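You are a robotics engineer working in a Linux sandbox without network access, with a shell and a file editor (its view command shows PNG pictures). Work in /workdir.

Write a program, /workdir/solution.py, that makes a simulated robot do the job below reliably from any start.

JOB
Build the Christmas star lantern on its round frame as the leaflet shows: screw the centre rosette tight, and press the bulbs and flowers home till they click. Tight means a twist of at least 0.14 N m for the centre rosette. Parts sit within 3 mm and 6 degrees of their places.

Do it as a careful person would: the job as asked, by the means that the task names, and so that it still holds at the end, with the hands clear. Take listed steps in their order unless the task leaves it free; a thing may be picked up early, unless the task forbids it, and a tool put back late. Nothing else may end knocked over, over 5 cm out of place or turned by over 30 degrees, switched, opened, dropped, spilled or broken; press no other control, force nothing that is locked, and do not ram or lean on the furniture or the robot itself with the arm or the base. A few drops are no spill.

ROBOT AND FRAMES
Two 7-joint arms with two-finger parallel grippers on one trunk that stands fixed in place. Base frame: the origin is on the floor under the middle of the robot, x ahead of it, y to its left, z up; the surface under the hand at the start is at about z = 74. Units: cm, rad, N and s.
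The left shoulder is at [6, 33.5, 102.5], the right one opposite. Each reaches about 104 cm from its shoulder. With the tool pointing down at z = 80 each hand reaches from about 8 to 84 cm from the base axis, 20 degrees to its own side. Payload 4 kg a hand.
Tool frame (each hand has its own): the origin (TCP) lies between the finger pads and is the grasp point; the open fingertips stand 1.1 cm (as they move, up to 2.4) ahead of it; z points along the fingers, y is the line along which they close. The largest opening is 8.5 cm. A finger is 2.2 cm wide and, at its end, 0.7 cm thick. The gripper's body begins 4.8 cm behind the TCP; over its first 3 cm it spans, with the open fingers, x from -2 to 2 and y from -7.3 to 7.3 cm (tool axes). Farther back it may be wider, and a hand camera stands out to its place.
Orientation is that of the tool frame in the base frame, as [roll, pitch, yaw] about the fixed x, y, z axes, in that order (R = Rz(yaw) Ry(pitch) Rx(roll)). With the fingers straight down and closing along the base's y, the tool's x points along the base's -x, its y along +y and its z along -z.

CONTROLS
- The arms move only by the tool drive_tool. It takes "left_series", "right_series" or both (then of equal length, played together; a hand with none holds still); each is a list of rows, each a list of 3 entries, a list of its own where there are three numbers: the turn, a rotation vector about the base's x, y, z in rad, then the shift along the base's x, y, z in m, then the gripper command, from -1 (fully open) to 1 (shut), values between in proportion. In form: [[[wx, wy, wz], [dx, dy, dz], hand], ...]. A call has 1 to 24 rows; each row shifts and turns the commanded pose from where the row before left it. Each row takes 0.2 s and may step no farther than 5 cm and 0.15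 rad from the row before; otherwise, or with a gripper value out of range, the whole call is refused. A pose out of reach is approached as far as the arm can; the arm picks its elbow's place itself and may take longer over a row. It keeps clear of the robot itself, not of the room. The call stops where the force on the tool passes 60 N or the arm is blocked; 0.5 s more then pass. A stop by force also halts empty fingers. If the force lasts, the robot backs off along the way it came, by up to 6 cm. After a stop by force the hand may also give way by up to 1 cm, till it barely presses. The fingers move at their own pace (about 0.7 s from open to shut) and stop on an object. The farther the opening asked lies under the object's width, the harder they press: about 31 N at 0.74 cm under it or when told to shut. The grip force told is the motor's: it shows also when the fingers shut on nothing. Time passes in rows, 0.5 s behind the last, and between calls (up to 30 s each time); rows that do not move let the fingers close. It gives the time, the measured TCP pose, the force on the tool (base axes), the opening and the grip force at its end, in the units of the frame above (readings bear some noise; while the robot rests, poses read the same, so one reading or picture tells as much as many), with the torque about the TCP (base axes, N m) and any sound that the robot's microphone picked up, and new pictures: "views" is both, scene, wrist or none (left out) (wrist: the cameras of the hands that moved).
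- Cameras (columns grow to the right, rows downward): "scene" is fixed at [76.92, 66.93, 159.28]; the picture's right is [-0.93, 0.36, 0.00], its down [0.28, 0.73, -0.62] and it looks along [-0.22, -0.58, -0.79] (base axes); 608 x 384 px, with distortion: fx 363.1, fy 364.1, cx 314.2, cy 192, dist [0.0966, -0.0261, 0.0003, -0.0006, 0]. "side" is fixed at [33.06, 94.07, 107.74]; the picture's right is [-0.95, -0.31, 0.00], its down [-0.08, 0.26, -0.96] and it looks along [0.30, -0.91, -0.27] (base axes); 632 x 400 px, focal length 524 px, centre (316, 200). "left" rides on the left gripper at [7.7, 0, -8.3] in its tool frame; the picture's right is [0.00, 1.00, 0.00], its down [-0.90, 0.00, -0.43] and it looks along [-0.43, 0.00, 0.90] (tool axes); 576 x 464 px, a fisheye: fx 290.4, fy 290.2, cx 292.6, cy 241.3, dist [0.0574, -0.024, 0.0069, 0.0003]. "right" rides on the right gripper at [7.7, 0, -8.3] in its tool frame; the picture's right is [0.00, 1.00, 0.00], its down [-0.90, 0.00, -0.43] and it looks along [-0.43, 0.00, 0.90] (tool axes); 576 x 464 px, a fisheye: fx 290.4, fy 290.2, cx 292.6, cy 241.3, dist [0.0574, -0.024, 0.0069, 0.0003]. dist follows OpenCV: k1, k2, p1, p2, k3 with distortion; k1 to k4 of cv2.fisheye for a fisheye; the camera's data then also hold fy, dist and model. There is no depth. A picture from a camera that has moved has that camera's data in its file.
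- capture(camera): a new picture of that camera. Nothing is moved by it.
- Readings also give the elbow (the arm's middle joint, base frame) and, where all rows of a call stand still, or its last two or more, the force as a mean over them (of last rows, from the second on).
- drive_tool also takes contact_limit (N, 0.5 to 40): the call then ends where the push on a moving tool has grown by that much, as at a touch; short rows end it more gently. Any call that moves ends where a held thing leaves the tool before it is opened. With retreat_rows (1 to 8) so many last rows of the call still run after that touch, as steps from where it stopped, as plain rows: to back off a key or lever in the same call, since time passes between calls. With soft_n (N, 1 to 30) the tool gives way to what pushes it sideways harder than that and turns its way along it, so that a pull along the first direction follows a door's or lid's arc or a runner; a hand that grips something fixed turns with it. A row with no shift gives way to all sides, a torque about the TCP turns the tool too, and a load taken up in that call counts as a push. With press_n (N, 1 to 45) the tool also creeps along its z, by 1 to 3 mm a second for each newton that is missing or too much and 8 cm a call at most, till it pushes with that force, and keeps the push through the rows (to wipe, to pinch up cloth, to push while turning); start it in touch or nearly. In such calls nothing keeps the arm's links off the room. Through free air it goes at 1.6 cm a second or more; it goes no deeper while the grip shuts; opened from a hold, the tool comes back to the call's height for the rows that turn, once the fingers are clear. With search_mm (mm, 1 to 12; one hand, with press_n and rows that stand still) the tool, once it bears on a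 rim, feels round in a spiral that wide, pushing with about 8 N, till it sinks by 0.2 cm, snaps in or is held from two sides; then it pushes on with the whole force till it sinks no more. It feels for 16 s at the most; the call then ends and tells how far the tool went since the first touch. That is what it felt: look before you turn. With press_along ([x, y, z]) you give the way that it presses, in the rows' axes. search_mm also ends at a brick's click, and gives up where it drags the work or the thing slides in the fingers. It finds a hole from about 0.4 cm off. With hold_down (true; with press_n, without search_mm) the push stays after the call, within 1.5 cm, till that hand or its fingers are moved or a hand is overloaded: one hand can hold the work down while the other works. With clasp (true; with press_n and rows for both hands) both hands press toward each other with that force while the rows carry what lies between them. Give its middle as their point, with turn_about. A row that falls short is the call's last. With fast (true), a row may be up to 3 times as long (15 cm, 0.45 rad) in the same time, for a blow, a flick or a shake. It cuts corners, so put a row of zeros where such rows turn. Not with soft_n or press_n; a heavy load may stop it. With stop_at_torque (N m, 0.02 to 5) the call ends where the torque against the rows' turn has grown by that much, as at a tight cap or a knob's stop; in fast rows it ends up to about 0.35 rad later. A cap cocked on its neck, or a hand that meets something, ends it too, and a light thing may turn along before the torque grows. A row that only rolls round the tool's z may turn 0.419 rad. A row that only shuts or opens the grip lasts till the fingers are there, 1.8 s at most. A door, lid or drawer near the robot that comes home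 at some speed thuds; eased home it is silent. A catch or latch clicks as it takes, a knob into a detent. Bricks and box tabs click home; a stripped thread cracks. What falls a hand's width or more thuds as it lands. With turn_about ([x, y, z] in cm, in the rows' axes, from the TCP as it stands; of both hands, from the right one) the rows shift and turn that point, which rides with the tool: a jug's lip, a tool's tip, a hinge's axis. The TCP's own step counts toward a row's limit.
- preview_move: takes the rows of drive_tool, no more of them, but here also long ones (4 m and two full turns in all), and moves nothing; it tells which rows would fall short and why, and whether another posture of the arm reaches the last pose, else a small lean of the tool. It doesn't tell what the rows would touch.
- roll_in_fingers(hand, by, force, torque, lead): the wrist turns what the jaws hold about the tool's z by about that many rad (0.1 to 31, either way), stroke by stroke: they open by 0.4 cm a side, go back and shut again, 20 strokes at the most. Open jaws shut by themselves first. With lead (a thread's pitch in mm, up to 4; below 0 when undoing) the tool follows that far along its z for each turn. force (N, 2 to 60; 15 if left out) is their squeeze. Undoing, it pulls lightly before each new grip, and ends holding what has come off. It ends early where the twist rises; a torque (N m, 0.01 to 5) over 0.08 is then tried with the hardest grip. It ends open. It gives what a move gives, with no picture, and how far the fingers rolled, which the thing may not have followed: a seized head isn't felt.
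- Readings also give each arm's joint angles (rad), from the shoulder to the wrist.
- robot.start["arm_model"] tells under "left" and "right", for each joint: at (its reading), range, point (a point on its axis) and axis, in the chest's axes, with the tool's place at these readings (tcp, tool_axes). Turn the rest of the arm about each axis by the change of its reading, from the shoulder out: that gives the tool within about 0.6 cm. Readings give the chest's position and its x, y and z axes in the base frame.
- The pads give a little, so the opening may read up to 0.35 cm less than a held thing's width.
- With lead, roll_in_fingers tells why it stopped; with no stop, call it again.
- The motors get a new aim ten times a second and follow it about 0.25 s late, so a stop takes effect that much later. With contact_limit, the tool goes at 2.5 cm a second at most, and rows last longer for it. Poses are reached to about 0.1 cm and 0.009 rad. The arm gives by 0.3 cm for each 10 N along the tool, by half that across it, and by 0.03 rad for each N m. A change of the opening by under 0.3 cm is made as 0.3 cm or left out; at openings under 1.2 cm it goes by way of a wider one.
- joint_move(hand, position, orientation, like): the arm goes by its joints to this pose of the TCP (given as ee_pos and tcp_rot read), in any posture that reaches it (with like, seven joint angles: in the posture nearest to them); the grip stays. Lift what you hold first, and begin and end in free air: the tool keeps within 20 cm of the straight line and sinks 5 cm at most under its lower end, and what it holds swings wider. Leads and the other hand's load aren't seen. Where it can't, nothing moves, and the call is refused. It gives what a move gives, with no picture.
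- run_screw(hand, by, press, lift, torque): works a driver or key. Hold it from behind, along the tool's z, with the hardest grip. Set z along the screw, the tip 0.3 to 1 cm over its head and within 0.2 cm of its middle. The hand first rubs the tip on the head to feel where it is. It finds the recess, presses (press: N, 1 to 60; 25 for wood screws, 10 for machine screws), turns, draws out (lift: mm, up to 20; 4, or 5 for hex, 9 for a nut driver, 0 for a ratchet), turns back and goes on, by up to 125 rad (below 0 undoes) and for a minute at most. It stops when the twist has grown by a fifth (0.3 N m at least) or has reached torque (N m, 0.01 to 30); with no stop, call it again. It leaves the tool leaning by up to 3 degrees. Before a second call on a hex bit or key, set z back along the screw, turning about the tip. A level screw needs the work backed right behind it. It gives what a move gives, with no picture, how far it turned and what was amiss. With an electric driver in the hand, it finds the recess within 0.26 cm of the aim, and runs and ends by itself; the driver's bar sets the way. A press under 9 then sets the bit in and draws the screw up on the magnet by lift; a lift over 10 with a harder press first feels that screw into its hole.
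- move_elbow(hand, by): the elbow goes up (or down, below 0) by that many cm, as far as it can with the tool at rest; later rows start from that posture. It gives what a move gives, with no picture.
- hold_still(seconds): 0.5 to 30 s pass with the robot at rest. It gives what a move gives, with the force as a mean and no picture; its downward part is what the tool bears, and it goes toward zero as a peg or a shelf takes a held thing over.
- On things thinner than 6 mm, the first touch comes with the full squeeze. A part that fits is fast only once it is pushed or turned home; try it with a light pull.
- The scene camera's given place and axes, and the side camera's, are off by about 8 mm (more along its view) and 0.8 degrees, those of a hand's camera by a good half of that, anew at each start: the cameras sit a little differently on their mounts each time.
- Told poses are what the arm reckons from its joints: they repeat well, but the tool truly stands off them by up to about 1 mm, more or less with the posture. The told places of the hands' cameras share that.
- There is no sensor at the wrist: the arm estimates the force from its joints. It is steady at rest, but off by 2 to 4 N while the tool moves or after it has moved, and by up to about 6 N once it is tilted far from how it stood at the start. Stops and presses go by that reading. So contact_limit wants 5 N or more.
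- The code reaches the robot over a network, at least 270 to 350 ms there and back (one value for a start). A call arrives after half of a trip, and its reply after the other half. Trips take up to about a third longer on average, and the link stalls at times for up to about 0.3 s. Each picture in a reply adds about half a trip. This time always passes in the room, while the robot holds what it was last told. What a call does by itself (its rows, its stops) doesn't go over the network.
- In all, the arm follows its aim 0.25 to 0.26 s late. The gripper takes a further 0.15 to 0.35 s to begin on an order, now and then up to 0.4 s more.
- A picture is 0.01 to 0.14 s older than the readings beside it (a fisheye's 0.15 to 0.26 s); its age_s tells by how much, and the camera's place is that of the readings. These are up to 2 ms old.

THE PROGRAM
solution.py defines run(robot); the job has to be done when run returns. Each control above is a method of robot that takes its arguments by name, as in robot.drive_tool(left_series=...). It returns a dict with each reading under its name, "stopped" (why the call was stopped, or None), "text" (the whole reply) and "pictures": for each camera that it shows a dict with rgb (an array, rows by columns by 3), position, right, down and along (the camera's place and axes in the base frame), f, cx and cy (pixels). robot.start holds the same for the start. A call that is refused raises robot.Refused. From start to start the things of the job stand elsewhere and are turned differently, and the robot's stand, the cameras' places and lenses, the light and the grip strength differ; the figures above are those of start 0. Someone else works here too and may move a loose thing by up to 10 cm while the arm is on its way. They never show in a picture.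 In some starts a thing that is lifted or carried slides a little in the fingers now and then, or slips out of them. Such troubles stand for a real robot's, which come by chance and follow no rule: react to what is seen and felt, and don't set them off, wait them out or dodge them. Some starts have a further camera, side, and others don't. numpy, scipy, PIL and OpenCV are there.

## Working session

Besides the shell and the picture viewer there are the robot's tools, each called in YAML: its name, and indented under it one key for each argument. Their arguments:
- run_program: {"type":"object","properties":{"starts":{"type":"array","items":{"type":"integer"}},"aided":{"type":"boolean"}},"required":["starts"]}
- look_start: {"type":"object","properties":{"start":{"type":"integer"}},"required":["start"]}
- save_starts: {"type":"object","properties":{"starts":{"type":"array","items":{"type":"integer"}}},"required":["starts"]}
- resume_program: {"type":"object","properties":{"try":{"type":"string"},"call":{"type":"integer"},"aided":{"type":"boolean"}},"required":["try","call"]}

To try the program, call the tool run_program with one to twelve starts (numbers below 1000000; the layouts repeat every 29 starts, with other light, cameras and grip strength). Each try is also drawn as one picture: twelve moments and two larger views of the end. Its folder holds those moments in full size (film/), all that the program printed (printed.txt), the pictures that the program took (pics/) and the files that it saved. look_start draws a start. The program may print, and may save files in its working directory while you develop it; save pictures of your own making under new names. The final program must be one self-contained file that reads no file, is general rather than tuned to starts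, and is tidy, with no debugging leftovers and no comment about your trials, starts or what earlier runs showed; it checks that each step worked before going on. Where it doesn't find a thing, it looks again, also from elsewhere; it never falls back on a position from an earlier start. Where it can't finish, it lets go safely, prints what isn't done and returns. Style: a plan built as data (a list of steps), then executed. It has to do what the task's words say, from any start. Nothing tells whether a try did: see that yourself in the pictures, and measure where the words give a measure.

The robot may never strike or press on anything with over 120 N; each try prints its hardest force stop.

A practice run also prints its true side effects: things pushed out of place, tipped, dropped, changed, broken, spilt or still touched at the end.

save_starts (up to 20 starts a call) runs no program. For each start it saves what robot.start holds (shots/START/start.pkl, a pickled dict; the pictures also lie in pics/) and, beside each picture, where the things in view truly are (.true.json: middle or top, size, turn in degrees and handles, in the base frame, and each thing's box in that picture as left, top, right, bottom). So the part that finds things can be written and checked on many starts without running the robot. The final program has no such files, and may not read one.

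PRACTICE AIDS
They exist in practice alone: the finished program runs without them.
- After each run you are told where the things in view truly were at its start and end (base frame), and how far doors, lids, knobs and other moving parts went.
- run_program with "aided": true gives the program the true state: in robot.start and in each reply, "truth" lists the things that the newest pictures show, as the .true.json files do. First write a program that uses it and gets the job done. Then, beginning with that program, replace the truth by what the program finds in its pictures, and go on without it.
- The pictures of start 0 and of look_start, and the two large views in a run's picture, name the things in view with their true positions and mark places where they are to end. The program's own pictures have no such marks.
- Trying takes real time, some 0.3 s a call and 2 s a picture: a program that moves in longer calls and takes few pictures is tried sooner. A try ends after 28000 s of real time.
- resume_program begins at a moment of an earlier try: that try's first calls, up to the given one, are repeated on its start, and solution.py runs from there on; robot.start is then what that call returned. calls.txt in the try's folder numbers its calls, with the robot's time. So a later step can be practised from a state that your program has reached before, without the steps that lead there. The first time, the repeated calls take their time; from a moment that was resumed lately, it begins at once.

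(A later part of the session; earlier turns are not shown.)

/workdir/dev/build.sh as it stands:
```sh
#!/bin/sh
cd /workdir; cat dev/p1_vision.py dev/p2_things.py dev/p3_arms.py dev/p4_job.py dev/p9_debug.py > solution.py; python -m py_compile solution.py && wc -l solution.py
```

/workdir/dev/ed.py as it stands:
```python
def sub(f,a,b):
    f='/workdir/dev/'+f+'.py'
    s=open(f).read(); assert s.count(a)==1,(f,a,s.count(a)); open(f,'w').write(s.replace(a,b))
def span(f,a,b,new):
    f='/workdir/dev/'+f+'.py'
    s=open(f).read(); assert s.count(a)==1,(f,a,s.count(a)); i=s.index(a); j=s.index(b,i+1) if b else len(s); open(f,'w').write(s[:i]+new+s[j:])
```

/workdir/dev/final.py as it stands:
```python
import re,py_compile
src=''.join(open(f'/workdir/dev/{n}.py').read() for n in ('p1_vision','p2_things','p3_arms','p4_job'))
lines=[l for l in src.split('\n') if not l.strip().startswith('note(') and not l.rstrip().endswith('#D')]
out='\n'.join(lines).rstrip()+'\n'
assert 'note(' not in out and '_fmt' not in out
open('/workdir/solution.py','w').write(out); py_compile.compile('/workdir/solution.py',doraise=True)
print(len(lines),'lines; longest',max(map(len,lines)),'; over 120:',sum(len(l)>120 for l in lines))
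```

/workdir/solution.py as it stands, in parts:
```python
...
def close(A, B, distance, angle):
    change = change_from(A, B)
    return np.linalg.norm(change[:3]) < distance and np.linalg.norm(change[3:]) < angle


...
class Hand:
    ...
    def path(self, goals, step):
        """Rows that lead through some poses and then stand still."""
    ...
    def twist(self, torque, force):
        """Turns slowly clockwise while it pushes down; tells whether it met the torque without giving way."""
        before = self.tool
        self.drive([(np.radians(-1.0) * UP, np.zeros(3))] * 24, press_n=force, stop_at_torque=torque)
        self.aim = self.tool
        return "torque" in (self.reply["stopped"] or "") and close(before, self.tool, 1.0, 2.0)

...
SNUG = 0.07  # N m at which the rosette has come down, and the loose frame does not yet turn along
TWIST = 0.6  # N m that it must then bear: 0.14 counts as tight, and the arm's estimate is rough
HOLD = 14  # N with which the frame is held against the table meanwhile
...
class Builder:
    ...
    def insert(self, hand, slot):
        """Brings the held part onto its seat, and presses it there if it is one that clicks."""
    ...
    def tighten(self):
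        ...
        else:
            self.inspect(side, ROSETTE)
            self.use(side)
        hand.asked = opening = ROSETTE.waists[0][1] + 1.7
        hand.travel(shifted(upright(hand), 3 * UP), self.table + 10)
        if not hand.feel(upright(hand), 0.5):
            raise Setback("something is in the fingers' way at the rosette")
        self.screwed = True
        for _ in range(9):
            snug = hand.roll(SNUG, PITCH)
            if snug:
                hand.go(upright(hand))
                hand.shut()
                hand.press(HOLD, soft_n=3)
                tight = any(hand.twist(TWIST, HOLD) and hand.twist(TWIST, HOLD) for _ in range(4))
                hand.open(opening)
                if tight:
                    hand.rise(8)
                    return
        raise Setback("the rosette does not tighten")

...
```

```bash
cd /workdir; python - <<'E'
import sys; sys.path.insert(0,'dev')
from ed import *
sub('p3_arms','''        """Turns slowly clockwise while it pushes down; tells whether it met the torque without giving way."""
        before = self.tool
''','''        """Turns slowly clockwise while it pushes down; tells whether it met the torque."""
        before = self.tool  #D
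''')
sub('p3_arms','''        return "torque" in (self.reply["stopped"] or "") and close(before, self.tool, 1.0, 2.0)''','''        return "torque" in (self.reply["stopped"] or "")''')
sub('p4_job','''TWIST = 0.6 ''','''TWIST = 0.5 ''')
sub('p4_job','''        for _ in range(9):
            snug''','''        for _ in range(10):
            snug''')
sub('p4_job','''                tight = any(hand.twist(TWIST, HOLD) and hand.twist(TWIST, HOLD) for _ in range(4))
''','''                tight = all(hand.twist(TWIST, HOLD) for _ in range(3))
''')
E
python dev/final.py; grep -n "tight = " solution.py
```

```text
1291 lines; longest 120 ; over 120: 0
1223:                tight = all(hand.twist(TWIST, HOLD) for _ in range(3))
```

run_program:
  starts: [104,135]

```text
start 104: the program ran to its end; ended at 875 s after 465 calls; force stops 0; side effects: none; picture: runs/032_start104/film.png
truly, at the start (base frame, cm): round lantern frame middle [64.6, -5.2, 76.1], turned -91.0 degrees; star point middle [57.3, 34.8, 75.4], turned -92.0 degrees; star point middle [57.4, 26.4, 75.4], turned -89.0 degrees; star point middle [57.5, 17.9, 75.4], turned -86.0 degrees; star point middle [71.0, 30.9, 75.4], turned 88.0 degrees; star point middle [71.1, 22.2, 75.4], turned 91.0 degrees; lantern bulb middle [74.5, -28.2, 77.0], turned -91.0 degrees; shell flower middle [55.5, -29.0, 75.5], turned -91.0 degrees; lantern bulb middle [74.5, -32.7, 77.0], turned -91.0 degrees; shell flower middle [55.4, -37.0, 75.5], turned -91.0 degrees; lantern bulb middle [74.4, -37.2, 77.0], turned -91.0 degrees; shell flower middle [55.4, -45.0, 75.5], turned -91.0 degrees; lantern bulb middle [74.4, -41.7, 77.0], turned -91.0 degrees; shell flower middle [65.0, -29.1, 75.5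], turned -91.0 degrees; lantern bulb middle [74.4, -46.2, 77.0], turned -91.0 degrees; shell flower middle [64.9, -37.1, 75.5], turned -91.0 degrees
truly, at the end (base frame, cm): round lantern frame middle [64.6, -5.3, 76.1], turned -91.0 degrees; star point middle [57.3, -9.6, 76.2], turned 125.0 degrees; star point middle [65.9, -12.6, 76.2], turned -163.0 degrees; star point middle [71.4, -5.4, 76.2], turned -91.0 degrees; star point middle [66.2, 2.1, 76.2], turned -19.0 degrees; star point middle [57.5, -0.6, 76.2], turned 53.0 degrees; lantern bulb middle [58.4, -1.3, 78.2], turned -53.0 degrees; shell flower middle [60.1, -15.4, 76.3], turned -43.0 degrees; lantern bulb middle [70.2, -5.4, 78.2], turned -74.0 degrees; shell flower middle [72.3, -11.8, 76.3], turned -100.0 degrees; lantern bulb middle [65.8, 1.0, 78.2], turned -82.0 degrees; shell flower middle [52.9, -5.0, 76.3], turned -68.0 degrees; lantern bulb middle [58.2, -9.0, 78.2], turned -70.0 degrees; shell flower middle [60.5, 5.1, 76.3], turned -49.0 degrees; lantern bulb middle [65.6, -11.6, 78.2], turned -59.0 degrees; shell flower middle [72.5, 0.9, 76.3], turned -77.0 degrees
done: set the left camera
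done: set the right camera
done: lay star point 1
done: lay star point 2
done: lay star point 3
done: lay star point 4
done: lay star point 5
done: check the star
done: set the rosette on its stud
done: screw the rosette tight
done: press flower 1 home
done: press flower 2 home
done: press flower 3 home
done: press flower 4 home
done: press flower 5 home
done: press bulb 1 home
done: press bulb 2 home
done: press bulb 3 home
done: press bulb 4 home
done: press bulb 5 home
done: check the lantern
done: take the hands away

start 135: the program ran to its end; ended at 892 s after 477 calls; force stops 0; side effects: none; picture: runs/032_start135/film.png
truly, at the start (base frame, cm): round lantern frame middle [64.8, 15.3, 76.1], turned -88.0 degrees; star point middle [59.1, 56.0, 75.4], turned -98.0 degrees; star point middle [58.3, 47.6, 75.4], turned -95.0 degrees; star point middle [57.5, 39.2, 75.4], turned -92.0 degrees; star point middle [72.3, 50.7, 75.4], turned 82.0 degrees; star point middle [71.5, 42.0, 75.4], turned 85.0 degrees; lantern bulb middle [75.3, -7.3, 77.0], turned -91.0 degrees; shell flower middle [56.3, -8.0, 75.5], turned -91.0 degrees; lantern bulb middle [75.2, -11.8, 77.0], turned -91.0 degrees; shell flower middle [56.1, -16.0, 75.5], turned -91.0 degrees; lantern bulb middle [75.1, -16.3, 77.0], turned -91.0 degrees; shell flower middle [56.0, -24.0, 75.5], turned -91.0 degrees; lantern bulb middle [75.1, -20.8, 77.0], turned -91.0 degrees; shell flower middle [65.8, -8.1, 75.5], turned -91.0 degrees; lantern bulb middle [75.0, -25.3, 77.0], turned -91.0 degrees; shell flower middle [65.6, -16.1, 75.5], turned -91.0 degrees
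truly, at the end (base frame, cm): round lantern frame middle [64.7, 15.2, 76.1], turned -88.0 degrees; star point middle [66.4, 8.0, 76.2], turned -160.0 degrees; star point middle [65.9, 22.6, 76.2], turned -16.0 degrees; star point middle [71.5, 15.4, 76.2], turned -88.0 degrees; star point middle [57.7, 10.4, 76.2], turned 127.0 degrees; star point middle [57.4, 19.6, 76.2], turned 55.0 degrees; lantern bulb middle [66.0, 9.0, 78.2], turned -71.0 degrees; shell flower middle [53.0, 14.9, 76.3], turned -66.0 degrees; lantern bulb middle [58.6, 11.2, 78.2], turned -67.0 degrees; shell flower middle [60.8, 4.8, 76.3], turned -84.0 degrees; lantern bulb middle [58.3, 18.9, 78.2], turned -65.0 degrees; shell flower middle [72.7, 9.1, 76.3], turned -57.0 degrees; lantern bulb middle [65.6, 21.5, 78.2], turned -62.0 degrees; shell flower middle [60.1, 25.4, 76.3], turned -93.0 degrees; lantern bulb middle [70.4, 15.4, 78.2], turned -59.0 degrees; shell flower middle [72.3, 21.8, 76.3], turned -30.0 degrees
done: set the left camera
done: set the right camera
done: lay star point 1
done: lay star point 2
done: lay star point 3
done: lay star point 4
done: lay star point 5
done: check the star
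done: set the rosette on its stud
done: screw the rosette tight
done: press flower 1 home
done: press flower 2 home
done: press flower 3 home
done: press flower 4 home
done: press flower 5 home
done: press bulb 1 home
done: press bulb 2 home
done: press bulb 3 home
done: press bulb 4 home
done: press bulb 5 home
done: check the lantern
done: take the hands away
```

```bash
cd /workdir; cp solution.py dev/sol_032_clean.py
```

```text
(no output)
```

View /workdir/runs/032_start104/film.png

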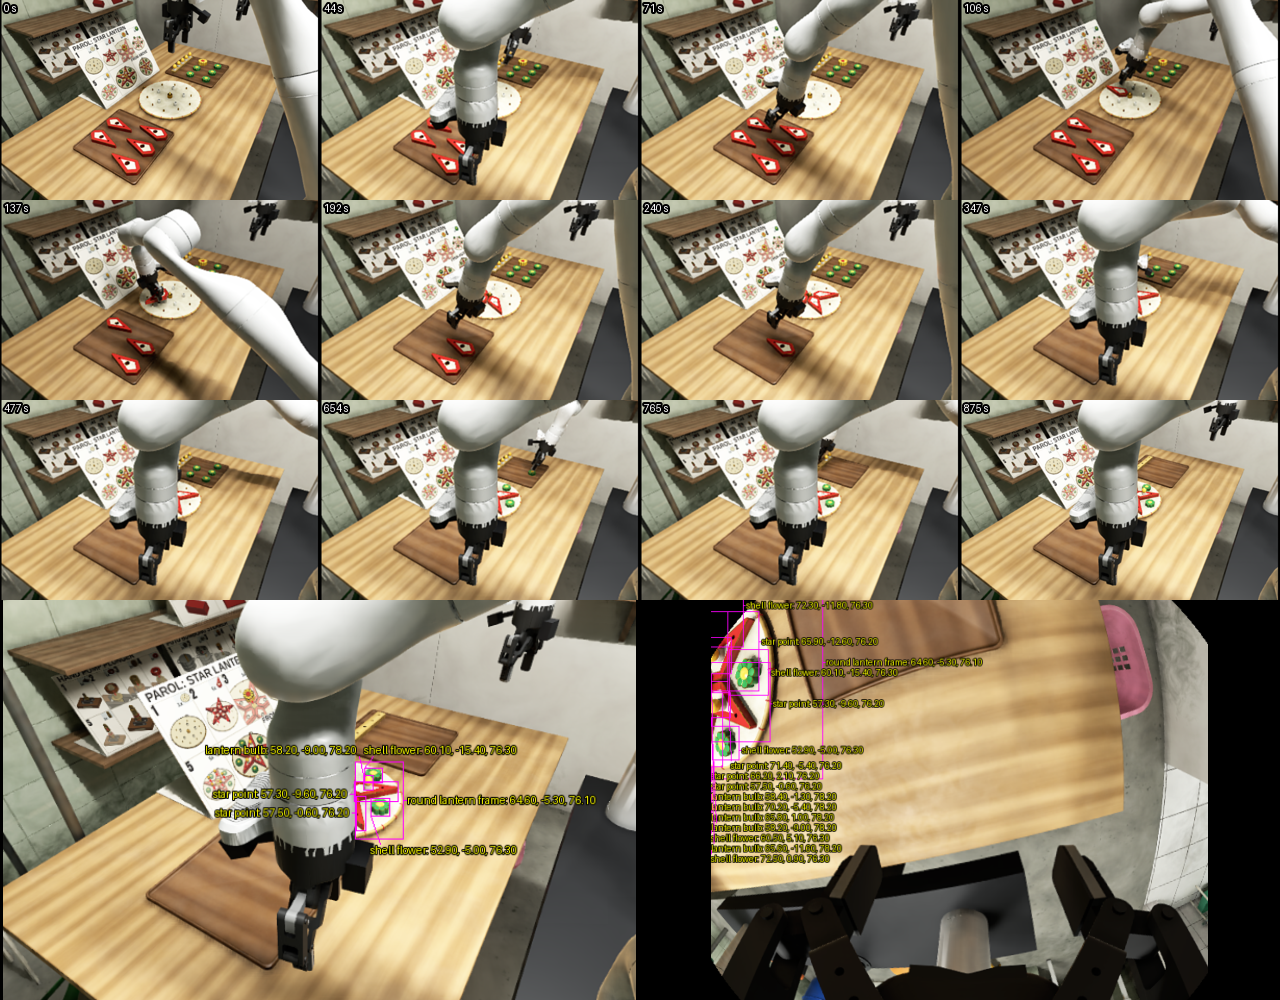

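```bash
cd /workdir; sh dev/build.sh
```

```text
1370 solution.py
```

run_program:
  starts: [200,201,202,203,204,205,206,207,208,209,210,211]

```text
start 200: the program ran to its end; ended at 896 s after 480 calls; force stops 0; side effects: none; picture: runs/033_start200/film.png
truly, at the start (base frame, cm): round lantern frame middle [65.1, 6.1, 76.1], turned -93.0 degrees; star point middle [58.6, 45.0, 75.4], turned -93.0 degrees; star point middle [58.6, 36.5, 75.4], turned -90.0 degrees; star point middle [58.6, 28.1, 75.4], turned -87.0 degrees; star point middle [72.3, 40.9, 75.4], turned 87.0 degrees; star point middle [72.3, 32.2, 75.4], turned 90.0 degrees; lantern bulb middle [72.7, -16.4, 77.0], turned -90.0 degrees; shell flower middle [53.8, -17.4, 75.5], turned -90.0 degrees; lantern bulb middle [72.8, -20.9, 77.0], turned -90.0 degrees; shell flower middle [53.8, -25.4, 75.5], turned -90.0 degrees; lantern bulb middle [72.8, -25.4, 77.0], turned -90.0 degrees; shell flower middle [53.8, -33.4, 75.5], turned -90.0 degrees; lantern bulb middle [72.8, -29.9, 77.0], turned -90.0 degrees; shell flower middle [63.3, -17.4, 75.5], turned -90.0 degrees; lantern bulb middle [72.8, -34.4, 77.0], turned -90.0 degrees; shell flower middle [63.3, -25.4, 75.5], turned -90.0 degrees
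truly, at the end (base frame, cm): round lantern frame middle [60.5, 3.5, 76.1], turned -93.0 degrees; star point middle [61.7, -3.9, 76.2], turned -165.0 degrees; star point middle [67.3, 3.2, 76.2], turned -92.0 degrees; star point middle [53.1, -0.7, 76.2], turned 123.0 degrees; star point middle [53.5, 8.4, 76.2], turned 51.0 degrees; star point middle [62.3, 10.8, 76.2], turned -21.0 degrees; lantern bulb middle [61.3, -2.8, 78.2], turned -74.0 degrees; shell flower middle [48.8, 4.1, 76.3], turned -66.0 degrees; lantern bulb middle [54.1, -0.1, 78.2], turned -70.0 degrees; shell flower middle [55.8, -6.5, 76.3], turned -44.0 degrees; lantern bulb middle [54.4, 7.7, 78.2], turned -53.0 degrees; shell flower middle [68.0, -3.2, 76.3], turned -106.0 degrees; lantern bulb middle [61.9, 9.7, 78.2], turned -51.0 degrees; shell flower middle [68.6, 9.5, 76.3], turned -73.0 degrees; lantern bulb middle [66.2, 3.3, 78.2], turned -63.0 degrees; shell flower middle [56.7, 14.0, 76.3], turned -52.0 degrees
set the left camera: the frame was not seen well enough
done: take the hands away

start 201: the program ran to its end; ended at 922 s after 482 calls; force stops 0; side effects: none; picture: runs/033_start201/film.png
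truly, at the start (base frame, cm): round lantern frame middle [65.2, 5.2, 76.1], turned -90.0 degrees; star point middle [57.9, 44.9, 75.4], turned -94.0 degrees; star point middle [57.8, 36.5, 75.4], turned -91.0 degrees; star point middle [57.7, 28.1, 75.4], turned -88.0 degrees; star point middle [71.6, 40.7, 75.4], turned 86.0 degrees; star point middle [71.5, 32.1, 75.4], turned 89.0 degrees; lantern bulb middle [73.3, -18.2, 77.0], turned -95.0 degrees; shell flower middle [54.2, -17.6, 75.5], turned -95.0 degrees; lantern bulb middle [72.9, -22.7, 77.0], turned -95.0 degrees; shell flower middle [53.5, -25.5, 75.5], turned -95.0 degrees; lantern bulb middle [72.5, -27.2, 77.0], turned -95.0 degrees; shell flower middle [52.9, -33.5, 75.5], turned -95.0 degrees; lantern bulb middle [72.1, -31.7, 77.0], turned -95.0 degrees; shell flower middle [63.7, -18.4, 75.5], turned -95.0 degrees; lantern bulb middle [71.7, -36.2, 77.0], turned -95.0 degrees; shell flower middle [63.0, -26.4, 75.5], turned -95.0 degrees
truly, at the end (base frame, cm): round lantern frame middle [65.1, 5.2, 76.1], turned -90.0 degrees; star point middle [66.6, -2.1, 76.2], turned -162.0 degrees; star point middle [72.0, 5.2, 76.2], turned -90.0 degrees; star point middle [58.0, 0.7, 76.2], turned 126.0 degrees; star point middle [58.0, 9.8, 76.2], turned 54.0 degrees; star point middle [66.7, 12.6, 76.2], turned -18.0 degrees; lantern bulb middle [66.2, -1.1, 78.2], turned -78.0 degrees; shell flower middle [53.4, 5.2, 76.3], turned -68.0 degrees; lantern bulb middle [58.9, 1.4, 78.2], turned -74.0 degrees; shell flower middle [60.8, -5.0, 76.3], turned -41.0 degrees; lantern bulb middle [58.9, 9.1, 78.2], turned -56.0 degrees; shell flower middle [72.9, -1.2, 76.3], turned -104.0 degrees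; lantern bulb middle [70.8, 5.2, 78.2], turned -66.0 degrees; shell flower middle [73.0, 11.5, 76.3], turned -77.0 degrees; lantern bulb middle [66.3, 11.5, 78.2], turned -55.0 degrees; shell flower middle [60.9, 15.5, 76.3], turned -50.0 degrees
lay star point 3: the star point is no longer where it was seen
done: take the hands away

start 202: the program ran to its end; ended at 934 s after 469 calls; force stops 0; side effects: none; picture: runs/033_start202/film.png
truly, at the start (base frame, cm): round lantern frame middle [58.7, 9.8, 76.1], turned -88.0 degrees; star point middle [53.5, 50.1, 75.4], turned -92.0 degrees; star point middle [53.6, 41.7, 75.4], turned -89.0 degrees; star point middle [53.7, 33.2, 75.4], turned -86.0 degrees; star point middle [67.3, 46.2, 75.4], turned 88.0 degrees; star point middle [67.4, 37.5, 75.4], turned 91.0 degrees; lantern bulb middle [70.6, -11.6, 77.0], turned -87.0 degrees; shell flower middle [51.7, -13.7, 75.5], turned -87.0 degrees; lantern bulb middle [70.8, -16.1, 77.0], turned -87.0 degrees; shell flower middle [52.1, -21.7, 75.5], turned -87.0 degrees; lantern bulb middle [71.1, -20.6, 77.0], turned -87.0 degrees; shell flower middle [52.6, -29.7, 75.5], turned -87.0 degrees; lantern bulb middle [71.4, -25.1, 77.0], turned -87.0 degrees; shell flower middle [61.2, -13.1, 75.5], turned -87.0 degrees; lantern bulb middle [71.6, -29.6, 77.0], turned -87.0 degrees; shell flower middle [61.6, -21.1, 75.5], turned -87.0 degrees
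truly, at the end (base frame, cm): round lantern frame middle [58.5, 9.2, 76.1], turned -87.0 degrees; star point middle [60.3, 1.9, 76.2], turned -159.0 degrees; star point middle [51.6, 4.3, 76.2], turned 129.0 degrees; star point middle [65.3, 9.6, 76.2], turned -87.0 degrees; star point middle [51.1, 13.4, 76.2], turned 57.0 degrees; star point middle [59.6, 16.6, 76.2], turned -15.0 degrees; lantern bulb middle [59.9, 3.0, 78.2], turned -66.0 degrees; shell flower middle [46.8, 8.6, 76.3], turned -65.0 degrees; lantern bulb middle [52.4, 5.0, 78.2], turned -63.0 degrees; shell flower middle [54.8, -1.3, 76.3], turned -38.0 degrees; lantern bulb middle [52.0, 12.7, 78.2], turned -60.0 degrees; shell flower middle [66.6, 3.2, 76.3], turned -100.0 degrees; lantern bulb middle [59.3, 15.5, 78.2], turned -41.0 degrees; shell flower middle [66.0, 15.9, 76.3], turned -74.0 degrees; lantern bulb middle [64.2, 9.5, 78.2], turned -53.0 degrees; shell flower middle [53.7, 19.2, 76.3], turned -46.0 degrees
done: take the hands away

start 203: the program ran to its end; ended at 885 s after 470 calls; force stops 0; side effects: none; picture: runs/033_start203/film.png
truly, at the start (base frame, cm): round lantern frame middle [64.5, 4.8, 76.1], turned -88.0 degrees; star point middle [57.4, 46.1, 75.4], turned -89.0 degrees; star point middle [57.9, 37.7, 75.4], turned -86.0 degrees; star point middle [58.4, 29.2, 75.4], turned -83.0 degrees; star point middle [71.3, 42.8, 75.4], turned 91.0 degrees; star point middle [71.8, 34.2, 75.4], turned 94.0 degrees; lantern bulb middle [74.7, -18.7, 77.0], turned -92.0 degrees; shell flower middle [55.7, -19.1, 75.5], turned -92.0 degrees; lantern bulb middle [74.6, -23.2, 77.0], turned -92.0 degrees; shell flower middle [55.5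, -27.1, 75.5], turned -92.0 degrees; lantern bulb middle [74.5, -27.7, 77.0], turned -92.0 degrees; shell flower middle [55.2, -35.1, 75.5], turned -92.0 degrees; lantern bulb middle [74.3, -32.2, 77.0], turned -92.0 degrees; shell flower middle [65.2, -19.4, 75.5], turned -92.0 degrees; lantern bulb middle [74.2, -36.7, 77.0], turned -92.0 degrees; shell flower middle [65.0, -27.4, 75.5], turned -92.0 degrees
truly, at the end (base frame, cm): round lantern frame middle [64.5, 4.9, 76.1], turned -88.0 degrees; star point middle [66.2, -2.4, 76.2], turned -161.0 degrees; star point middle [71.3, 5.1, 76.2], turned -88.0 degrees; star point middle [57.5, 0.1, 76.2], turned 128.0 degrees; star point middle [57.2, 9.2, 76.2], turned 56.0 degrees; star point middle [65.7, 12.3, 76.2], turned -16.0 degrees; lantern bulb middle [65.8, -1.4, 78.2], turned -72.0 degrees; shell flower middle [52.7, 4.5, 76.3], turned -65.0 degrees; lantern bulb middle [58.3, 0.8, 78.2], turned -69.0 degrees; shell flower middle [60.5, -5.5, 76.3], turned -39.0 degrees; lantern bulb middle [58.1, 8.6, 78.2], turned -51.0 degrees; shell flower middle [72.5, -1.2, 76.3], turned -57.0 degrees; lantern bulb middle [70.1, 5.1, 78.2], turned -60.0 degrees; shell flower middle [72.1, 11.5, 76.3], turned -75.0 degrees; lantern bulb middle [65.4, 11.2, 78.2], turned -48.0 degrees; shell flower middle [59.9, 15.0, 76.3], turned -48.0 degrees
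done: take the hands away

start 204: the program ran to its end; ended at 883 s after 477 calls; force stops 0; side effects: none; picture: runs/033_start204/film.png
truly, at the start (base frame, cm): round lantern frame middle [65.0, 11.1, 76.1], turned -93.0 degrees; star point middle [57.9, 50.2, 75.4], turned -93.0 degrees; star point middle [57.9, 41.7, 75.4], turned -90.0 degrees; star point middle [57.8, 33.3, 75.4], turned -87.0 degrees; star point middle [71.6, 46.0, 75.4], turned 87.0 degrees; star point middle [71.6, 37.4, 75.4], turned 90.0 degrees; lantern bulb middle [71.5, -11.1, 77.0], turned -83.0 degrees; shell flower middle [52.7, -14.3, 75.5], turned -83.0 degrees; lantern bulb middle [72.0, -15.6, 77.0], turned -83.0 degrees; shell flower middle [53.7, -22.3, 75.5], turned -83.0 degrees; lantern bulb middle [72.5, -20.0, 77.0], turned -83.0 degrees; shell flower middle [54.6, -30.2, 75.5], turned -83.0 degrees; lantern bulb middle [73.1, -24.5, 77.0], turned -83.0 degrees; shell flower middle [62.1, -13.2, 75.5], turned -83.0 degrees; lantern bulb middle [73.6, -29.0, 77.0], turned -83.0 degrees; shell flower middle [63.1, -21.1, 75.5], turned -83.0 degrees
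truly, at the end (base frame, cm): round lantern frame middle [62.6, 11.3, 76.1], turned -93.0 degrees; star point middle [63.7, 3.9, 76.2], turned -165.0 degrees; star point middle [64.4, 18.5, 76.2], turned -20.0 degrees; star point middle [69.4, 11.0, 76.2], turned -93.0 degrees; star point middle [55.2, 7.1, 76.2], turned 123.0 degrees; star point middle [55.7, 16.2, 76.2], turned 51.0 degrees; lantern bulb middle [63.4, 5.0, 78.2], turned -68.0 degrees; shell flower middle [50.9, 11.8, 76.3], turned -67.0 degrees; lantern bulb middle [56.2, 7.7, 78.2], turned -65.0 degrees; shell flower middle [57.9, 1.2, 76.3], turned -47.0 degrees; lantern bulb middle [56.5, 15.5, 78.2], turned -47.0 degrees; shell flower middle [70.1, 4.6, 76.3], turned -65.0 degrees; lantern bulb middle [64.0, 17.5, 78.2], turned -59.0 degrees; shell flower middle [58.8, 21.7, 76.3], turned -52.0 degrees; lantern bulb middle [68.3, 11.0, 78.2], turned -39.0 degrees; shell flower middle [70.7, 17.3, 76.3], turned -37.0 degrees
lay star point 1: the frame was not where it had been
done: take the hands away

start 205: the program ran to its end; ended at 896 s after 469 calls; force stops 0; side effects: none; picture: runs/033_start205/film.png
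truly, at the start (base frame, cm): round lantern frame middle [60.3, 9.6, 76.1], turned -92.0 degrees; star point middle [54.8, 49.0, 75.4], turned -92.0 degrees; star point middle [54.9, 40.6, 75.4], turned -89.0 degrees; star point middle [55.1, 32.1, 75.4], turned -86.0 degrees; star point middle [68.5, 45.2, 75.4], turned 88.0 degrees; star point middle [68.7, 36.5, 75.4], turned 91.0 degrees; lantern bulb middle [71.3, -14.9, 77.0], turned -94.0 degrees; shell flower middle [52.3, -14.7, 75.5], turned -94.0 degrees; lantern bulb middle [71.1, -19.4, 77.0], turned -94.0 degrees; shell flower middle [51.8, -22.7, 75.5], turned -94.0 degrees; lantern bulb middle [70.8, -23.9, 77.0], turned -94.0 degrees; shell flower middle [51.3, -30.7, 75.5], turned -94.0 degrees; lantern bulb middle [70.5, -28.4, 77.0], turned -94.0 degrees; shell flower middle [61.8, -15.3, 75.5], turned -94.0 degrees; lantern bulb middle [70.2, -32.8, 77.0], turned -94.0 degrees; shell flower middle [61.3, -23.3, 75.5], turned -94.0 degrees
truly, at the end (base frame, cm): round lantern frame middle [60.2, 9.6, 76.1], turned -92.0 degrees; star point middle [61.4, 2.2, 76.2], turned -164.0 degrees; star point middle [61.9, 16.9, 76.2], turned -20.0 degrees; star point middle [67.1, 9.4, 76.2], turned -92.0 degrees; star point middle [52.9, 5.3, 76.2], turned 124.0 degrees; star point middle [53.2, 14.4, 76.2], turned 52.0 degrees; lantern bulb middle [61.1, 3.3, 78.2], turned -78.0 degrees; shell flower middle [48.5, 10.0, 76.3], turned -65.0 degrees; lantern bulb middle [53.8, 5.9, 78.2], turned -74.0 degrees; shell flower middle [55.6, -0.5, 76.3], turned -45.0 degrees; lantern bulb middle [54.1, 13.7, 78.2], turned -57.0 degrees; shell flower middle [67.8, 3.0, 76.3], turned -105.0 degrees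; lantern bulb middle [61.6, 15.8, 78.2], turned -55.0 degrees; shell flower middle [68.2, 15.7, 76.3], turned -75.0 degrees; lantern bulb middle [65.9, 9.4, 78.2], turned -51.0 degrees; shell flower middle [56.3, 20.0, 76.3], turned -51.0 degrees
done: take the hands away

start 206: the program ran to its end; ended at 888 s after 472 calls; force stops 0; side effects: none; picture: runs/033_start206/film.png
truly, at the start (base frame, cm): round lantern frame middle [59.6, 15.0, 76.1], turned -88.0 degrees; star point middle [52.1, 54.7, 75.4], turned -93.0 degrees; star point middle [52.0, 46.3, 75.4], turned -90.0 degrees; star point middle [52.0, 37.9, 75.4], turned -87.0 degrees; star point middle [65.7, 50.6, 75.4], turned 87.0 degrees; star point middle [65.7, 41.9, 75.4], turned 90.0 degrees; lantern bulb middle [70.1, -9.6, 77.0], turned -94.0 degrees; shell flower middle [51.0, -9.2, 75.5], turned -94.0 degrees; lantern bulb middle [69.7, -14.1, 77.0], turned -94.0 degrees; shell flower middle [50.4, -17.1, 75.5], turned -94.0 degrees; lantern bulb middle [69.4, -18.6, 77.0], turned -94.0 degrees; shell flower middle [49.8, -25.1, 75.5], turned -94.0 degrees; lantern bulb middle [69.0, -23.1, 77.0], turned -94.0 degrees; shell flower middle [60.5, -9.9, 75.5], turned -94.0 degrees; lantern bulb middle [68.7, -27.6, 77.0], turned -94.0 degrees; shell flower middle [59.9, -17.9, 75.5], turned -94.0 degrees
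truly, at the end (base frame, cm): round lantern frame middle [59.6, 15.0, 76.1], turned -88.0 degrees; star point middle [61.3, 7.7, 76.2], turned -161.0 degrees; star point middle [60.8, 22.4, 76.2], turned -16.0 degrees; star point middle [66.4, 15.3, 76.2], turned -89.0 degrees; star point middle [52.5, 10.2, 76.2], turned 128.0 degrees; star point middle [52.2, 19.4, 76.2], turned 56.0 degrees; lantern bulb middle [60.9, 8.8, 78.2], turned -63.0 degrees; shell flower middle [47.9, 14.7, 76.3], turned -62.0 degrees; lantern bulb middle [53.4, 10.9, 78.2], turned -71.0 degrees; shell flower middle [55.6, 4.6, 76.3], turned -38.0 degrees; lantern bulb middle [53.2, 18.7, 78.2], turned -69.0 degrees; shell flower middle [67.6, 8.9, 76.3], turned -102.0 degrees; lantern bulb middle [60.5, 21.3, 78.2], turned -66.0 degrees; shell flower middle [67.2, 21.6, 76.3], turned -74.0 degrees; lantern bulb middle [65.2, 15.2, 78.2], turned -63.0 degrees; shell flower middle [55.0, 25.2, 76.3], turned -45.0 degrees
done: take the hands away

start 207: the program ran to its end; ended at 869 s after 472 calls; force stops 0; side effects: none; picture: runs/033_start207/film.png
truly, at the start (base frame, cm): round lantern frame middle [59.0, 10.5, 76.1], turned -89.0 degrees; star point middle [53.4, 52.8, 75.4], turned -96.0 degrees; star point middle [52.9, 44.4, 75.4], turned -93.0 degrees; star point middle [52.5, 35.9, 75.4], turned -90.0 degrees; star point middle [66.9, 48.0, 75.4], turned 84.0 degrees; star point middle [66.4, 39.3, 75.4], turned 87.0 degrees; lantern bulb middle [71.5, -11.8, 77.0], turned -92.0 degrees; shell flower middle [52.5, -12.1, 75.5], turned -92.0 degrees; lantern bulb middle [71.3, -16.3, 77.0], turned -92.0 degrees; shell flower middle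 [52.2, -20.1, 75.5], turned -92.0 degrees; lantern bulb middle [71.2, -20.8, 77.0], turned -92.0 degrees; shell flower middle [51.9, -28.1, 75.5], turned -92.0 degrees; lantern bulb middle [71.0, -25.3, 77.0], turned -92.0 degrees; shell flower middle [62.0, -12.4, 75.5], turned -92.0 degrees; lantern bulb middle [70.8, -29.8, 77.0], turned -92.0 degrees; shell flower middle [61.7, -20.4, 75.5], turned -92.0 degrees
truly, at the end (base frame, cm): round lantern frame middle [59.0, 10.5, 76.1], turned -89.0 degrees; star point middle [60.7, 3.1, 76.2], turned -161.0 degrees; star point middle [51.9, 5.8, 76.2], turned 127.0 degrees; star point middle [65.8, 10.6, 76.2], turned -89.0 degrees; star point middle [51.7, 14.9, 76.2], turned 55.0 degrees; star point middle [60.4, 17.9, 76.2], turned -17.0 degrees; lantern bulb middle [60.2, 4.2, 78.2], turned -73.0 degrees; shell flower middle [47.3, 10.2, 76.3], turned -61.0 degrees; lantern bulb middle [52.8, 6.5, 78.2], turned -69.0 degrees; shell flower middle [54.9, 0.1, 76.3], turned -84.0 degrees; lantern bulb middle [52.7, 14.2, 78.2], turned -66.0 degrees; shell flower middle [66.9, 4.3, 76.3], turned -102.0 degrees; lantern bulb middle [60.0, 16.8, 78.2], turned -50.0 degrees; shell flower middle [66.7, 17.0, 76.3], turned -75.0 degrees; lantern bulb middle [64.7, 10.6, 78.2], turned -61.0 degrees; shell flower middle [54.5, 20.6, 76.3], turned -49.0 degrees
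done: take the hands away

start 208: the program ran to its end; ended at 899 s after 470 calls; force stops 0; side effects: none; picture: runs/033_start208/film.png
truly, at the start (base frame, cm): round lantern frame middle [63.6, 10.4, 76.1], turned -95.0 degrees; star point middle [58.4, 52.5, 75.4], turned -94.0 degrees; star point middle [58.3, 44.1, 75.4], turned -91.0 degrees; star point middle [58.1, 35.7, 75.4], turned -88.0 degrees; star point middle [72.0, 48.3, 75.4], turned 86.0 degrees; star point middle [71.9, 39.6, 75.4], turned 89.0 degrees; lantern bulb middle [76.4, -11.4, 77.0], turned -90.0 degrees; shell flower middle [57.4, -12.2, 75.5], turned -90.0 degrees; lantern bulb middle [76.4, -15.9, 77.0], turned -90.0 degrees; shell flower middle [57.3, -20.2, 75.5], turned -90.0 degrees; lantern bulb middle [76.3, -20.4, 77.0], turned -90.0 degrees; shell flower middle [57.3, -28.2, 75.5], turned -90.0 degrees; lantern bulb middle [76.3, -24.9, 77.0], turned -90.0 degrees; shell flower middle [66.9, -12.3, 75.5], turned -90.0 degrees; lantern bulb middle [76.3, -29.4, 77.0], turned -90.0 degrees; shell flower middle [66.8, -20.3, 75.5], turned -90.0 degrees
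truly, at the end (base frame, cm): round lantern frame middle [63.6, 10.3, 76.1], turned -95.0 degrees; star point middle [64.5, 2.9, 76.2], turned -167.0 degrees; star point middle [65.6, 17.5, 76.2], turned -22.0 degrees; star point middle [70.4, 9.7, 76.2], turned -95.0 degrees; star point middle [56.0, 6.3, 76.2], turned 121.0 degrees; star point middle [56.8, 15.4, 76.2], turned 49.0 degrees; lantern bulb middle [64.2, 3.9, 78.2], turned -77.0 degrees; shell flower middle [51.9, 11.2, 76.3], turned -68.0 degrees; lantern bulb middle [57.0, 6.9, 78.2], turned -72.0 degrees; shell flower middle [58.5, 0.4, 76.3], turned -86.0 degrees; lantern bulb middle [57.7, 14.7, 78.2], turned -56.0 degrees; shell flower middle [70.9, 3.3, 76.3], turned -63.0 degrees; lantern bulb middle [65.2, 16.5, 78.2], turned -53.0 degrees; shell flower middle [71.9, 16.0, 76.3], turned -81.0 degrees; lantern bulb middle [69.2, 9.8, 78.2], turned -51.0 degrees; shell flower middle [60.2, 20.9, 76.3], turned -54.0 degrees
done: take the hands away

start 209: the program ran to its end; ended at 938 s after 479 calls; force stops 0; side effects: none; picture: runs/033_start209/film.png
truly, at the start (base frame, cm): round lantern frame middle [59.8, 0.2, 76.1], turned -88.0 degrees; star point middle [53.8, 40.6, 75.4], turned -89.0 degrees; star point middle [54.3, 32.2, 75.4], turned -86.0 degrees; star point middle [54.8, 23.8, 75.4], turned -83.0 degrees; star point middle [67.7, 37.4, 75.4], turned 91.0 degrees; star point middle [68.2, 28.8, 75.4], turned 94.0 degrees; lantern bulb middle [69.9, -23.3, 77.0], turned -96.0 degrees; shell flower middle [50.9, -22.2, 75.5], turned -96.0 degrees; lantern bulb middle [69.4, -27.8, 77.0], turned -96.0 degrees; shell flower middle [50.0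, -30.1, 75.5], turned -96.0 degrees; lantern bulb middle [68.9, -32.2, 77.0], turned -96.0 degrees; shell flower middle [49.1, -38.0, 75.5], turned -96.0 degrees; lantern bulb middle [68.4, -36.7, 77.0], turned -96.0 degrees; shell flower middle [60.3, -23.2, 75.5], turned -96.0 degrees; lantern bulb middle [67.9, -41.2, 77.0], turned -96.0 degrees; shell flower middle [59.4, -31.2, 75.5], turned -96.0 degrees
truly, at the end (base frame, cm): round lantern frame middle [59.7, 0.0, 76.1], turned -89.0 degrees; star point middle [52.7, -4.7, 76.2], turned 127.0 degrees; star point middle [66.5, 0.2, 76.2], turned -88.0 degrees; star point middle [61.4, -7.2, 76.2], turned -161.0 degrees; star point middle [61.1, 7.5, 76.2], turned -17.0 degrees; star point middle [52.5, 4.4, 76.2], turned 55.0 degrees; lantern bulb middle [53.6, -4.0, 78.2], turned -74.0 degrees; shell flower middle [48.0, -0.3, 76.3], turned -112.0 degrees; lantern bulb middle [53.4, 3.8, 78.2], turned -57.0 degrees; shell flower middle [55.7, -10.3, 76.3], turned -40.0 degrees; lantern bulb middle [65.4, 0.2, 78.2], turned -66.0 degrees; shell flower middle [67.7, -6.1, 76.3], turned -102.0 degrees; lantern bulb middle [60.7, 6.3, 78.2], turned -55.0 degrees; shell flower middle [67.4, 6.6, 76.3], turned -74.0 degrees; lantern bulb middle [61.0, -6.2, 78.2], turned -78.0 degrees; shell flower middle [55.2, 10.2, 76.3], turned -48.0 degrees
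done: take the hands away

start 210: the program ran to its end; ended at 934 s after 491 calls; force stops 0; side effects: none; picture: runs/033_start210/film.png
truly, at the start (base frame, cm): round lantern frame middle [64.3, 4.4, 76.1], turned -89.0 degrees; star point middle [58.9, 45.3, 75.4], turned -93.0 degrees; star point middle [58.9, 36.8, 75.4], turned -90.0 degrees; star point middle [58.8, 28.4, 75.4], turned -87.0 degrees; star point middle [72.6, 41.1, 75.4], turned 87.0 degrees; star point middle [72.5, 32.5, 75.4], turned 90.0 degrees; lantern bulb middle [77.0, -17.1, 77.0], turned -92.0 degrees; shell flower middle [58.0, -17.5, 75.5], turned -92.0 degrees; lantern bulb middle [76.8, -21.6, 77.0], turned -92.0 degrees; shell flower middle [57.7, -25.4, 75.5], turned -92.0 degrees; lantern bulb middle [76.7, -26.1, 77.0], turned -92.0 degrees; shell flower middle [57.4, -33.4, 75.5], turned -92.0 degrees; lantern bulb middle [76.5, -30.6, 77.0], turned -92.0 degrees; shell flower middle [67.4, -17.8, 75.5], turned -92.0 degrees; lantern bulb middle [76.4, -35.0, 77.0], turned -92.0 degrees; shell flower middle [67.2, -25.8, 75.5], turned -92.0 degrees
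truly, at the end (base frame, cm): round lantern frame middle [64.0, 4.6, 76.1], turned -91.0 degrees; star point middle [65.4, -2.7, 76.2], turned -163.0 degrees; star point middle [70.8, 4.5, 76.2], turned -91.0 degrees; star point middle [56.7, 0.2, 76.2], turned 126.0 degrees; star point middle [56.9, 9.3, 76.2], turned 53.0 degrees; star point middle [65.6, 12.0, 76.2], turned -19.0 degrees; lantern bulb middle [57.7, 0.9, 78.2], turned -72.0 degrees; shell flower middle [52.3, 4.8, 76.3], turned -69.0 degrees; lantern bulb middle [65.0, -1.6, 78.2], turned -74.0 degrees; shell flower middle [59.6, -5.6, 76.3], turned -86.0 degrees; lantern bulb middle [57.8, 8.6, 78.2], turned -54.0 degrees; shell flower middle [71.7, -1.8, 76.3], turned -59.0 degrees; lantern bulb middle [65.2, 10.9, 78.2], turned -66.0 degrees; shell flower middle [71.9, 10.9, 76.3], turned -76.0 degrees; lantern bulb middle [69.7, 4.6, 78.2], turned -71.0 degrees; shell flower middle [59.9, 15.0, 76.3], turned -51.0 degrees
lay star point 2: the star point slipped from the fingers
done: take the hands away

start 211: the program ran to its end; ended at 945 s after 488 calls; force stops 0; side effects: none; picture: runs/033_start211/film.png
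truly, at the start (base frame, cm): round lantern frame middle [65.5, 10.5, 76.1], turned -90.0 degrees; star point middle [58.1, 50.6, 75.4], turned -90.0 degrees; star point middle [58.5, 42.1, 75.4], turned -87.0 degrees; star point middle [58.9, 33.7, 75.4], turned -84.0 degrees; star point middle [72.0, 47.1, 75.4], turned 90.0 degrees; star point middle [72.4, 38.4, 75.4], turned 93.0 degrees; lantern bulb middle [75.4, -10.3, 77.0], turned -90.0 degrees; shell flower middle [56.4, -11.1, 75.5], turned -90.0 degrees; lantern bulb middle [75.4, -14.8, 77.0], turned -90.0 degrees; shell flower middle [56.3, -19.1, 75.5], turned -90.0 degrees; lantern bulb middle [75.3, -19.3, 77.0], turned -90.0 degrees; shell flower middle [56.2, -27.1, 75.5], turned -90.0 degrees; lantern bulb middle [75.3, -23.8, 77.0], turned -90.0 degrees; shell flower middle [65.9, -11.2, 75.5], turned -90.0 degrees; lantern bulb middle [75.2, -28.3, 77.0], turned -90.0 degrees; shell flower middle [65.8, -19.2, 75.5], turned -90.0 degrees
truly, at the end (base frame, cm): round lantern frame middle [65.5, 10.5, 76.1], turned -90.0 degrees; star point middle [67.0, 3.1, 76.2], turned -162.0 degrees; star point middle [67.0, 17.8, 76.2], turned -18.0 degrees; star point middle [72.3, 10.5, 76.2], turned -90.0 degrees; star point middle [58.3, 5.9, 76.2], turned 126.0 degrees; star point middle [58.3, 15.0, 76.2], turned 54.0 degrees; lantern bulb middle [66.6, 4.2, 78.2], turned -72.0 degrees; shell flower middle [53.8, 10.5, 76.3], turned -68.0 degrees; lantern bulb middle [59.2, 6.6, 78.2], turned -68.0 degrees; shell flower middle [61.2, 0.2, 76.3], turned -85.0 degrees; lantern bulb middle [59.2, 14.4, 78.2], turned -66.0 degrees; shell flower middle [73.3, 4.1, 76.3], turned -58.0 degrees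; lantern bulb middle [66.6, 16.8, 78.2], turned -62.0 degrees; shell flower middle [73.3, 16.8, 76.3], turned -77.0 degrees; lantern bulb middle [71.2, 10.5, 78.2], turned -61.0 degrees; shell flower middle [61.2, 20.8, 76.3], turned -50.0 degrees
lay star point 1: the star point is not between the fingers
done: take the hands away
```

```bash
cd /workdir; for d in runs/033*; do echo $d $(grep -h "twisted" $d/log.txt | sed -E 's/.*twisted \[[^]]* ([0-9.]+) *\].*by=\[([^]]*)\].* w([0-9.]+) [^]]*\] ?(stopped)?.*/\2 \4/' | awk '{printf "%s%s/%s ", $6, ($7?"S":""), $3}'); done; grep -c "snap\|click" runs/033*/log.txt | tr '\n' ' '; grep -h pushed runs/033*/log.txt | cut -c1-150; grep -h -B3 -A3 "slipped" runs/033_start210/log.txt | cut -c1-200
```

```text
runs/033_start200 -18.39S/-0.04 -0.46S/0.02 -0.57S/-0.02
runs/033_start201 -20.11S/-0.02 -0.57S/-0.01 -0.58S/-0.01
runs/033_start202 -19.6S/-0.03 -0.23S/0. -0.06S/0.
runs/033_start203 -20.8S/-0.04 -0.52S/0. -0.52S/-0.01
runs/033_start204 -19.54S/-0.06 -0.8S/-0.01 -0.4S/0.
runs/033_start205 -18.45S/-0.01 -0.4S/-0.02 -0.46S/-0.02
runs/033_start206 -20.S/-0.01 -0.17S/-0.01 -0.23S/0.
runs/033_start207 -18.51S/-0.08 -0.11S/0. -0.12S/-0.01
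runs/033_start208 -19.88S/-0.02 -0.46S/-0.01 -0.29S/0.
runs/033_start209 -20.4S/-0.06 -0.8S/-0.02 -14.67S/-0.31
runs/033_start210 -17.7S/-0.02 -0.23S/-0.01 -0.29S/-0.01
runs/033_start211 -17.93S/-0.01 -0.34S/0. -0.46S/-0.01
runs/033_start200/log.txt:20 runs/033_start201/log.txt:20 runs/033_start202/log.txt:20 runs/033_start203/log.txt:20 runs/033_start204/log.txt:20 runs/033_start205/log.txt:20 runs/033_start206/log.txt:20 runs/033_start207/log.txt:20 runs/033_start208/log.txt:20 runs/033_start209/log.txt:20 runs/033_start210/log.txt:20 runs/033_start211/log.txt:20   [324] pushed [61.44  0.27 79.56] y31.3 l179.6 gap=-0.22 hand=F[-5.28, -3.7, 15.62] w0.0 [31.3  0.3 -0.3] heard: snap
  [61] last [73.64 32.45 74.7 ] y179.8 l0.0 support=0.89 seen=1. shares=[0.88 1.   0.83 0.94] moved=[ 0.1   0.01 -0.    0.   -0.   -0.12]
  [62] shut [73.54 32.43 74.7 ] y179.9 l0.0 opening=4.51 width=4.7 cost=1.4 off=[0.02 0.   0.08] tilt=[-0.11 15.    0.  ]
  [63] stopped stopped in row 3 (left hand): the held thing left the tool; the commanded pose is now the measured one 
[63 t131 cpu16] lay star point 2: the star point slipped from the fingers
  [68] spotted star p[57.9  28.41 75.17]l0 star p[73.65 40.99 74.7 ]l0 star p[73.55 32.38 74.7 ]l0 cost=[1.59 1.42 1.4 ] others=0.
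  [71] near [73.5  32.37 74.7 ] y-179.8 l0.0 support=0.96 seen=1. shares=[1.   0.69 1.   0.96]
  [73] near [73.57 32.38 74.7 ] y-179.9 l0.0 support=0.84 seen=1. shares=[0.94 0.85 0.84 0.8 ]
```

```bash
cd /workdir; grep -h "twisted" runs/033_start209/log.txt | cut -c1-200; cat runs/0[23]*/log.txt | grep -o "heard: .*" | cut -c1-40 | sort | uniq -c | sort -rn | head; grep -h "slipped\|no longer\|not where\|not seen\|not between\|missed" runs/02[5-9]*/log.txt runs/03*/log.txt | sed -E 's/^\[([0-9]+) t([0-9]+) cpu[0-9]+\]/\2s/' | sort -n | cut -c1-110
```

```text
  [198] twisted [58.86  0.05 79.74] y-52.7 l179.2 by=[  0.01  -0.01  -0.06  -0.15  -0.41 -20.4 ] hand=F[-0.4, -1.0, 0.4] w5.28 [-52.7   0.8  -0. ] stopped in row 23 (left hand): the torque grew by the
  [199] twisted [58.89  0.02 79.72] y-53.5 l179.0 by=[ 0.03 -0.03 -0.02 -0.24  0.03 -0.8 ] hand=F[-1.0, -0.9, -0.5] w5.28 [-53.5   1.   -0.2] stopped in row 4 (left hand): the torque grew by the amoun
  [200] twisted [58.97 -0.25 79.41] y-68.2 l178.6 by=[  0.08  -0.27  -0.31  -0.3   -0.3  -14.67] hand=F[-0.5, -1.8, -0.2] w5.12 [-68.2   1.4  -0.1] stopped in row 17 (left hand): the torque grew by th
    517 heard: snap 
    516 heard: snap
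      1 heard: thud 
      1 heard: snap | stopped in row 8 (right ha
      1 heard: pop 
34s set the left camera: the frame was not seen well enough
34s set the left camera: the frame was not seen well enough
78s lay star point 1: the star point is no longer where it was seen
80s lay star point 1: the star point is no longer where it was seen
82s lay star point 1: the star point is no longer where it was seen
83s lay star point 1: the star point is not between the fingers
84s lay star point 1: the star point is no longer where it was seen
88s lay star point 1: the star point is not between the fingers
89s lay star point 1: the fingers missed the star point
111s lay star point 1: the frame was not where it had been
119s lay star point 2: the star point is no longer where it was seen
130s lay star point 2: the star point is no longer where it was seen
131s lay star point 2: the star point slipped from the fingers
168s lay star point 3: the star point is no longer where it was seen
190s lay star point 3: the star point slipped from the fingers
205s lay star point 4: the star point is no longer where it was seen
232s lay star point 5: the fingers missed the star point
288s set the rosette on its stud: the centre rosette is no longer where it was seen
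522s press flower 2 home: the flower is not between the fingers
671s press flower 5 home: the flower is no longer where it was seen
690s press bulb 1 home: the bulb is not between the fingers
696s press bulb 1 home: the bulb is not between the fingers
697s press bulb 1 home: the bulb is not between the fingers
704s press bulb 1 home: the bulb is not between the fingers
704s press bulb 1 home: the bulb is not between the fingers
704s press bulb 1 home: the bulb is not between the fingers
711s press bulb 1 home: the bulb is not between the fingers
712s press bulb 1 home: the bulb is not between the fingers
718s press bulb 1 home: the bulb is not between the fingers
719s press bulb 1 home: the bulb is not between the fingers
720s press bulb 1 home: the bulb is not between the fingers
723s press bulb 1 home: the bulb is not between the fingers
726s press bulb 1 home: the bulb is not between the fingers
732s press bulb 1 home: the bulb is not between the fingers
733s press bulb 1 home: the bulb is not between the fingers
735s press bulb 1 home: the bulb is not between the fingers
739s press bulb 1 home: the bulb is not between the fingers
741s press bulb 1 home: the bulb is not between the fingers
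748s press bulb 1 home: the bulb is not between the fingers
750s press bulb 1 home: the bulb is not between the fingers
755s press bulb 1 home: the bulb is not between the fingers
756s press bulb 1 home: the bulb is not between the fingers
763s press bulb 1 home: the bulb is not between the fingers
765s press bulb 1 home: the bulb is not between the fingers
767s press bulb 3 home: the bulb is not between the fingers
771s press bulb 1 home: the bulb is not between the fingers
772s press bulb 1 home: the bulb is not between the fingers
777s press bulb 1 home: the bulb is not between the fingers
780s press bulb 1 home: the bulb is not between the fingers
785s press bulb 2 home: the bulb is not between the fingers
787s press bulb 1 home: the bulb is not between the fingers
799s press bulb 2 home: the bulb is not between the fingers
803s press bulb 1 home: the bulb is not between the fingers
814s press bulb 2 home: the bulb is not between the fingers
819s press bulb 4 home: the bulb is not between the fingers
828s press bulb 2 home: the bulb is not between the fingers
835s press bulb 4 home: the bulb is not between the fingers
842s press bulb 2 home: the bulb is not between the fingers
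850s press bulb 4 home: the bulb is not between the fingers
856s press bulb 2 home: the bulb is not between the fingers
```

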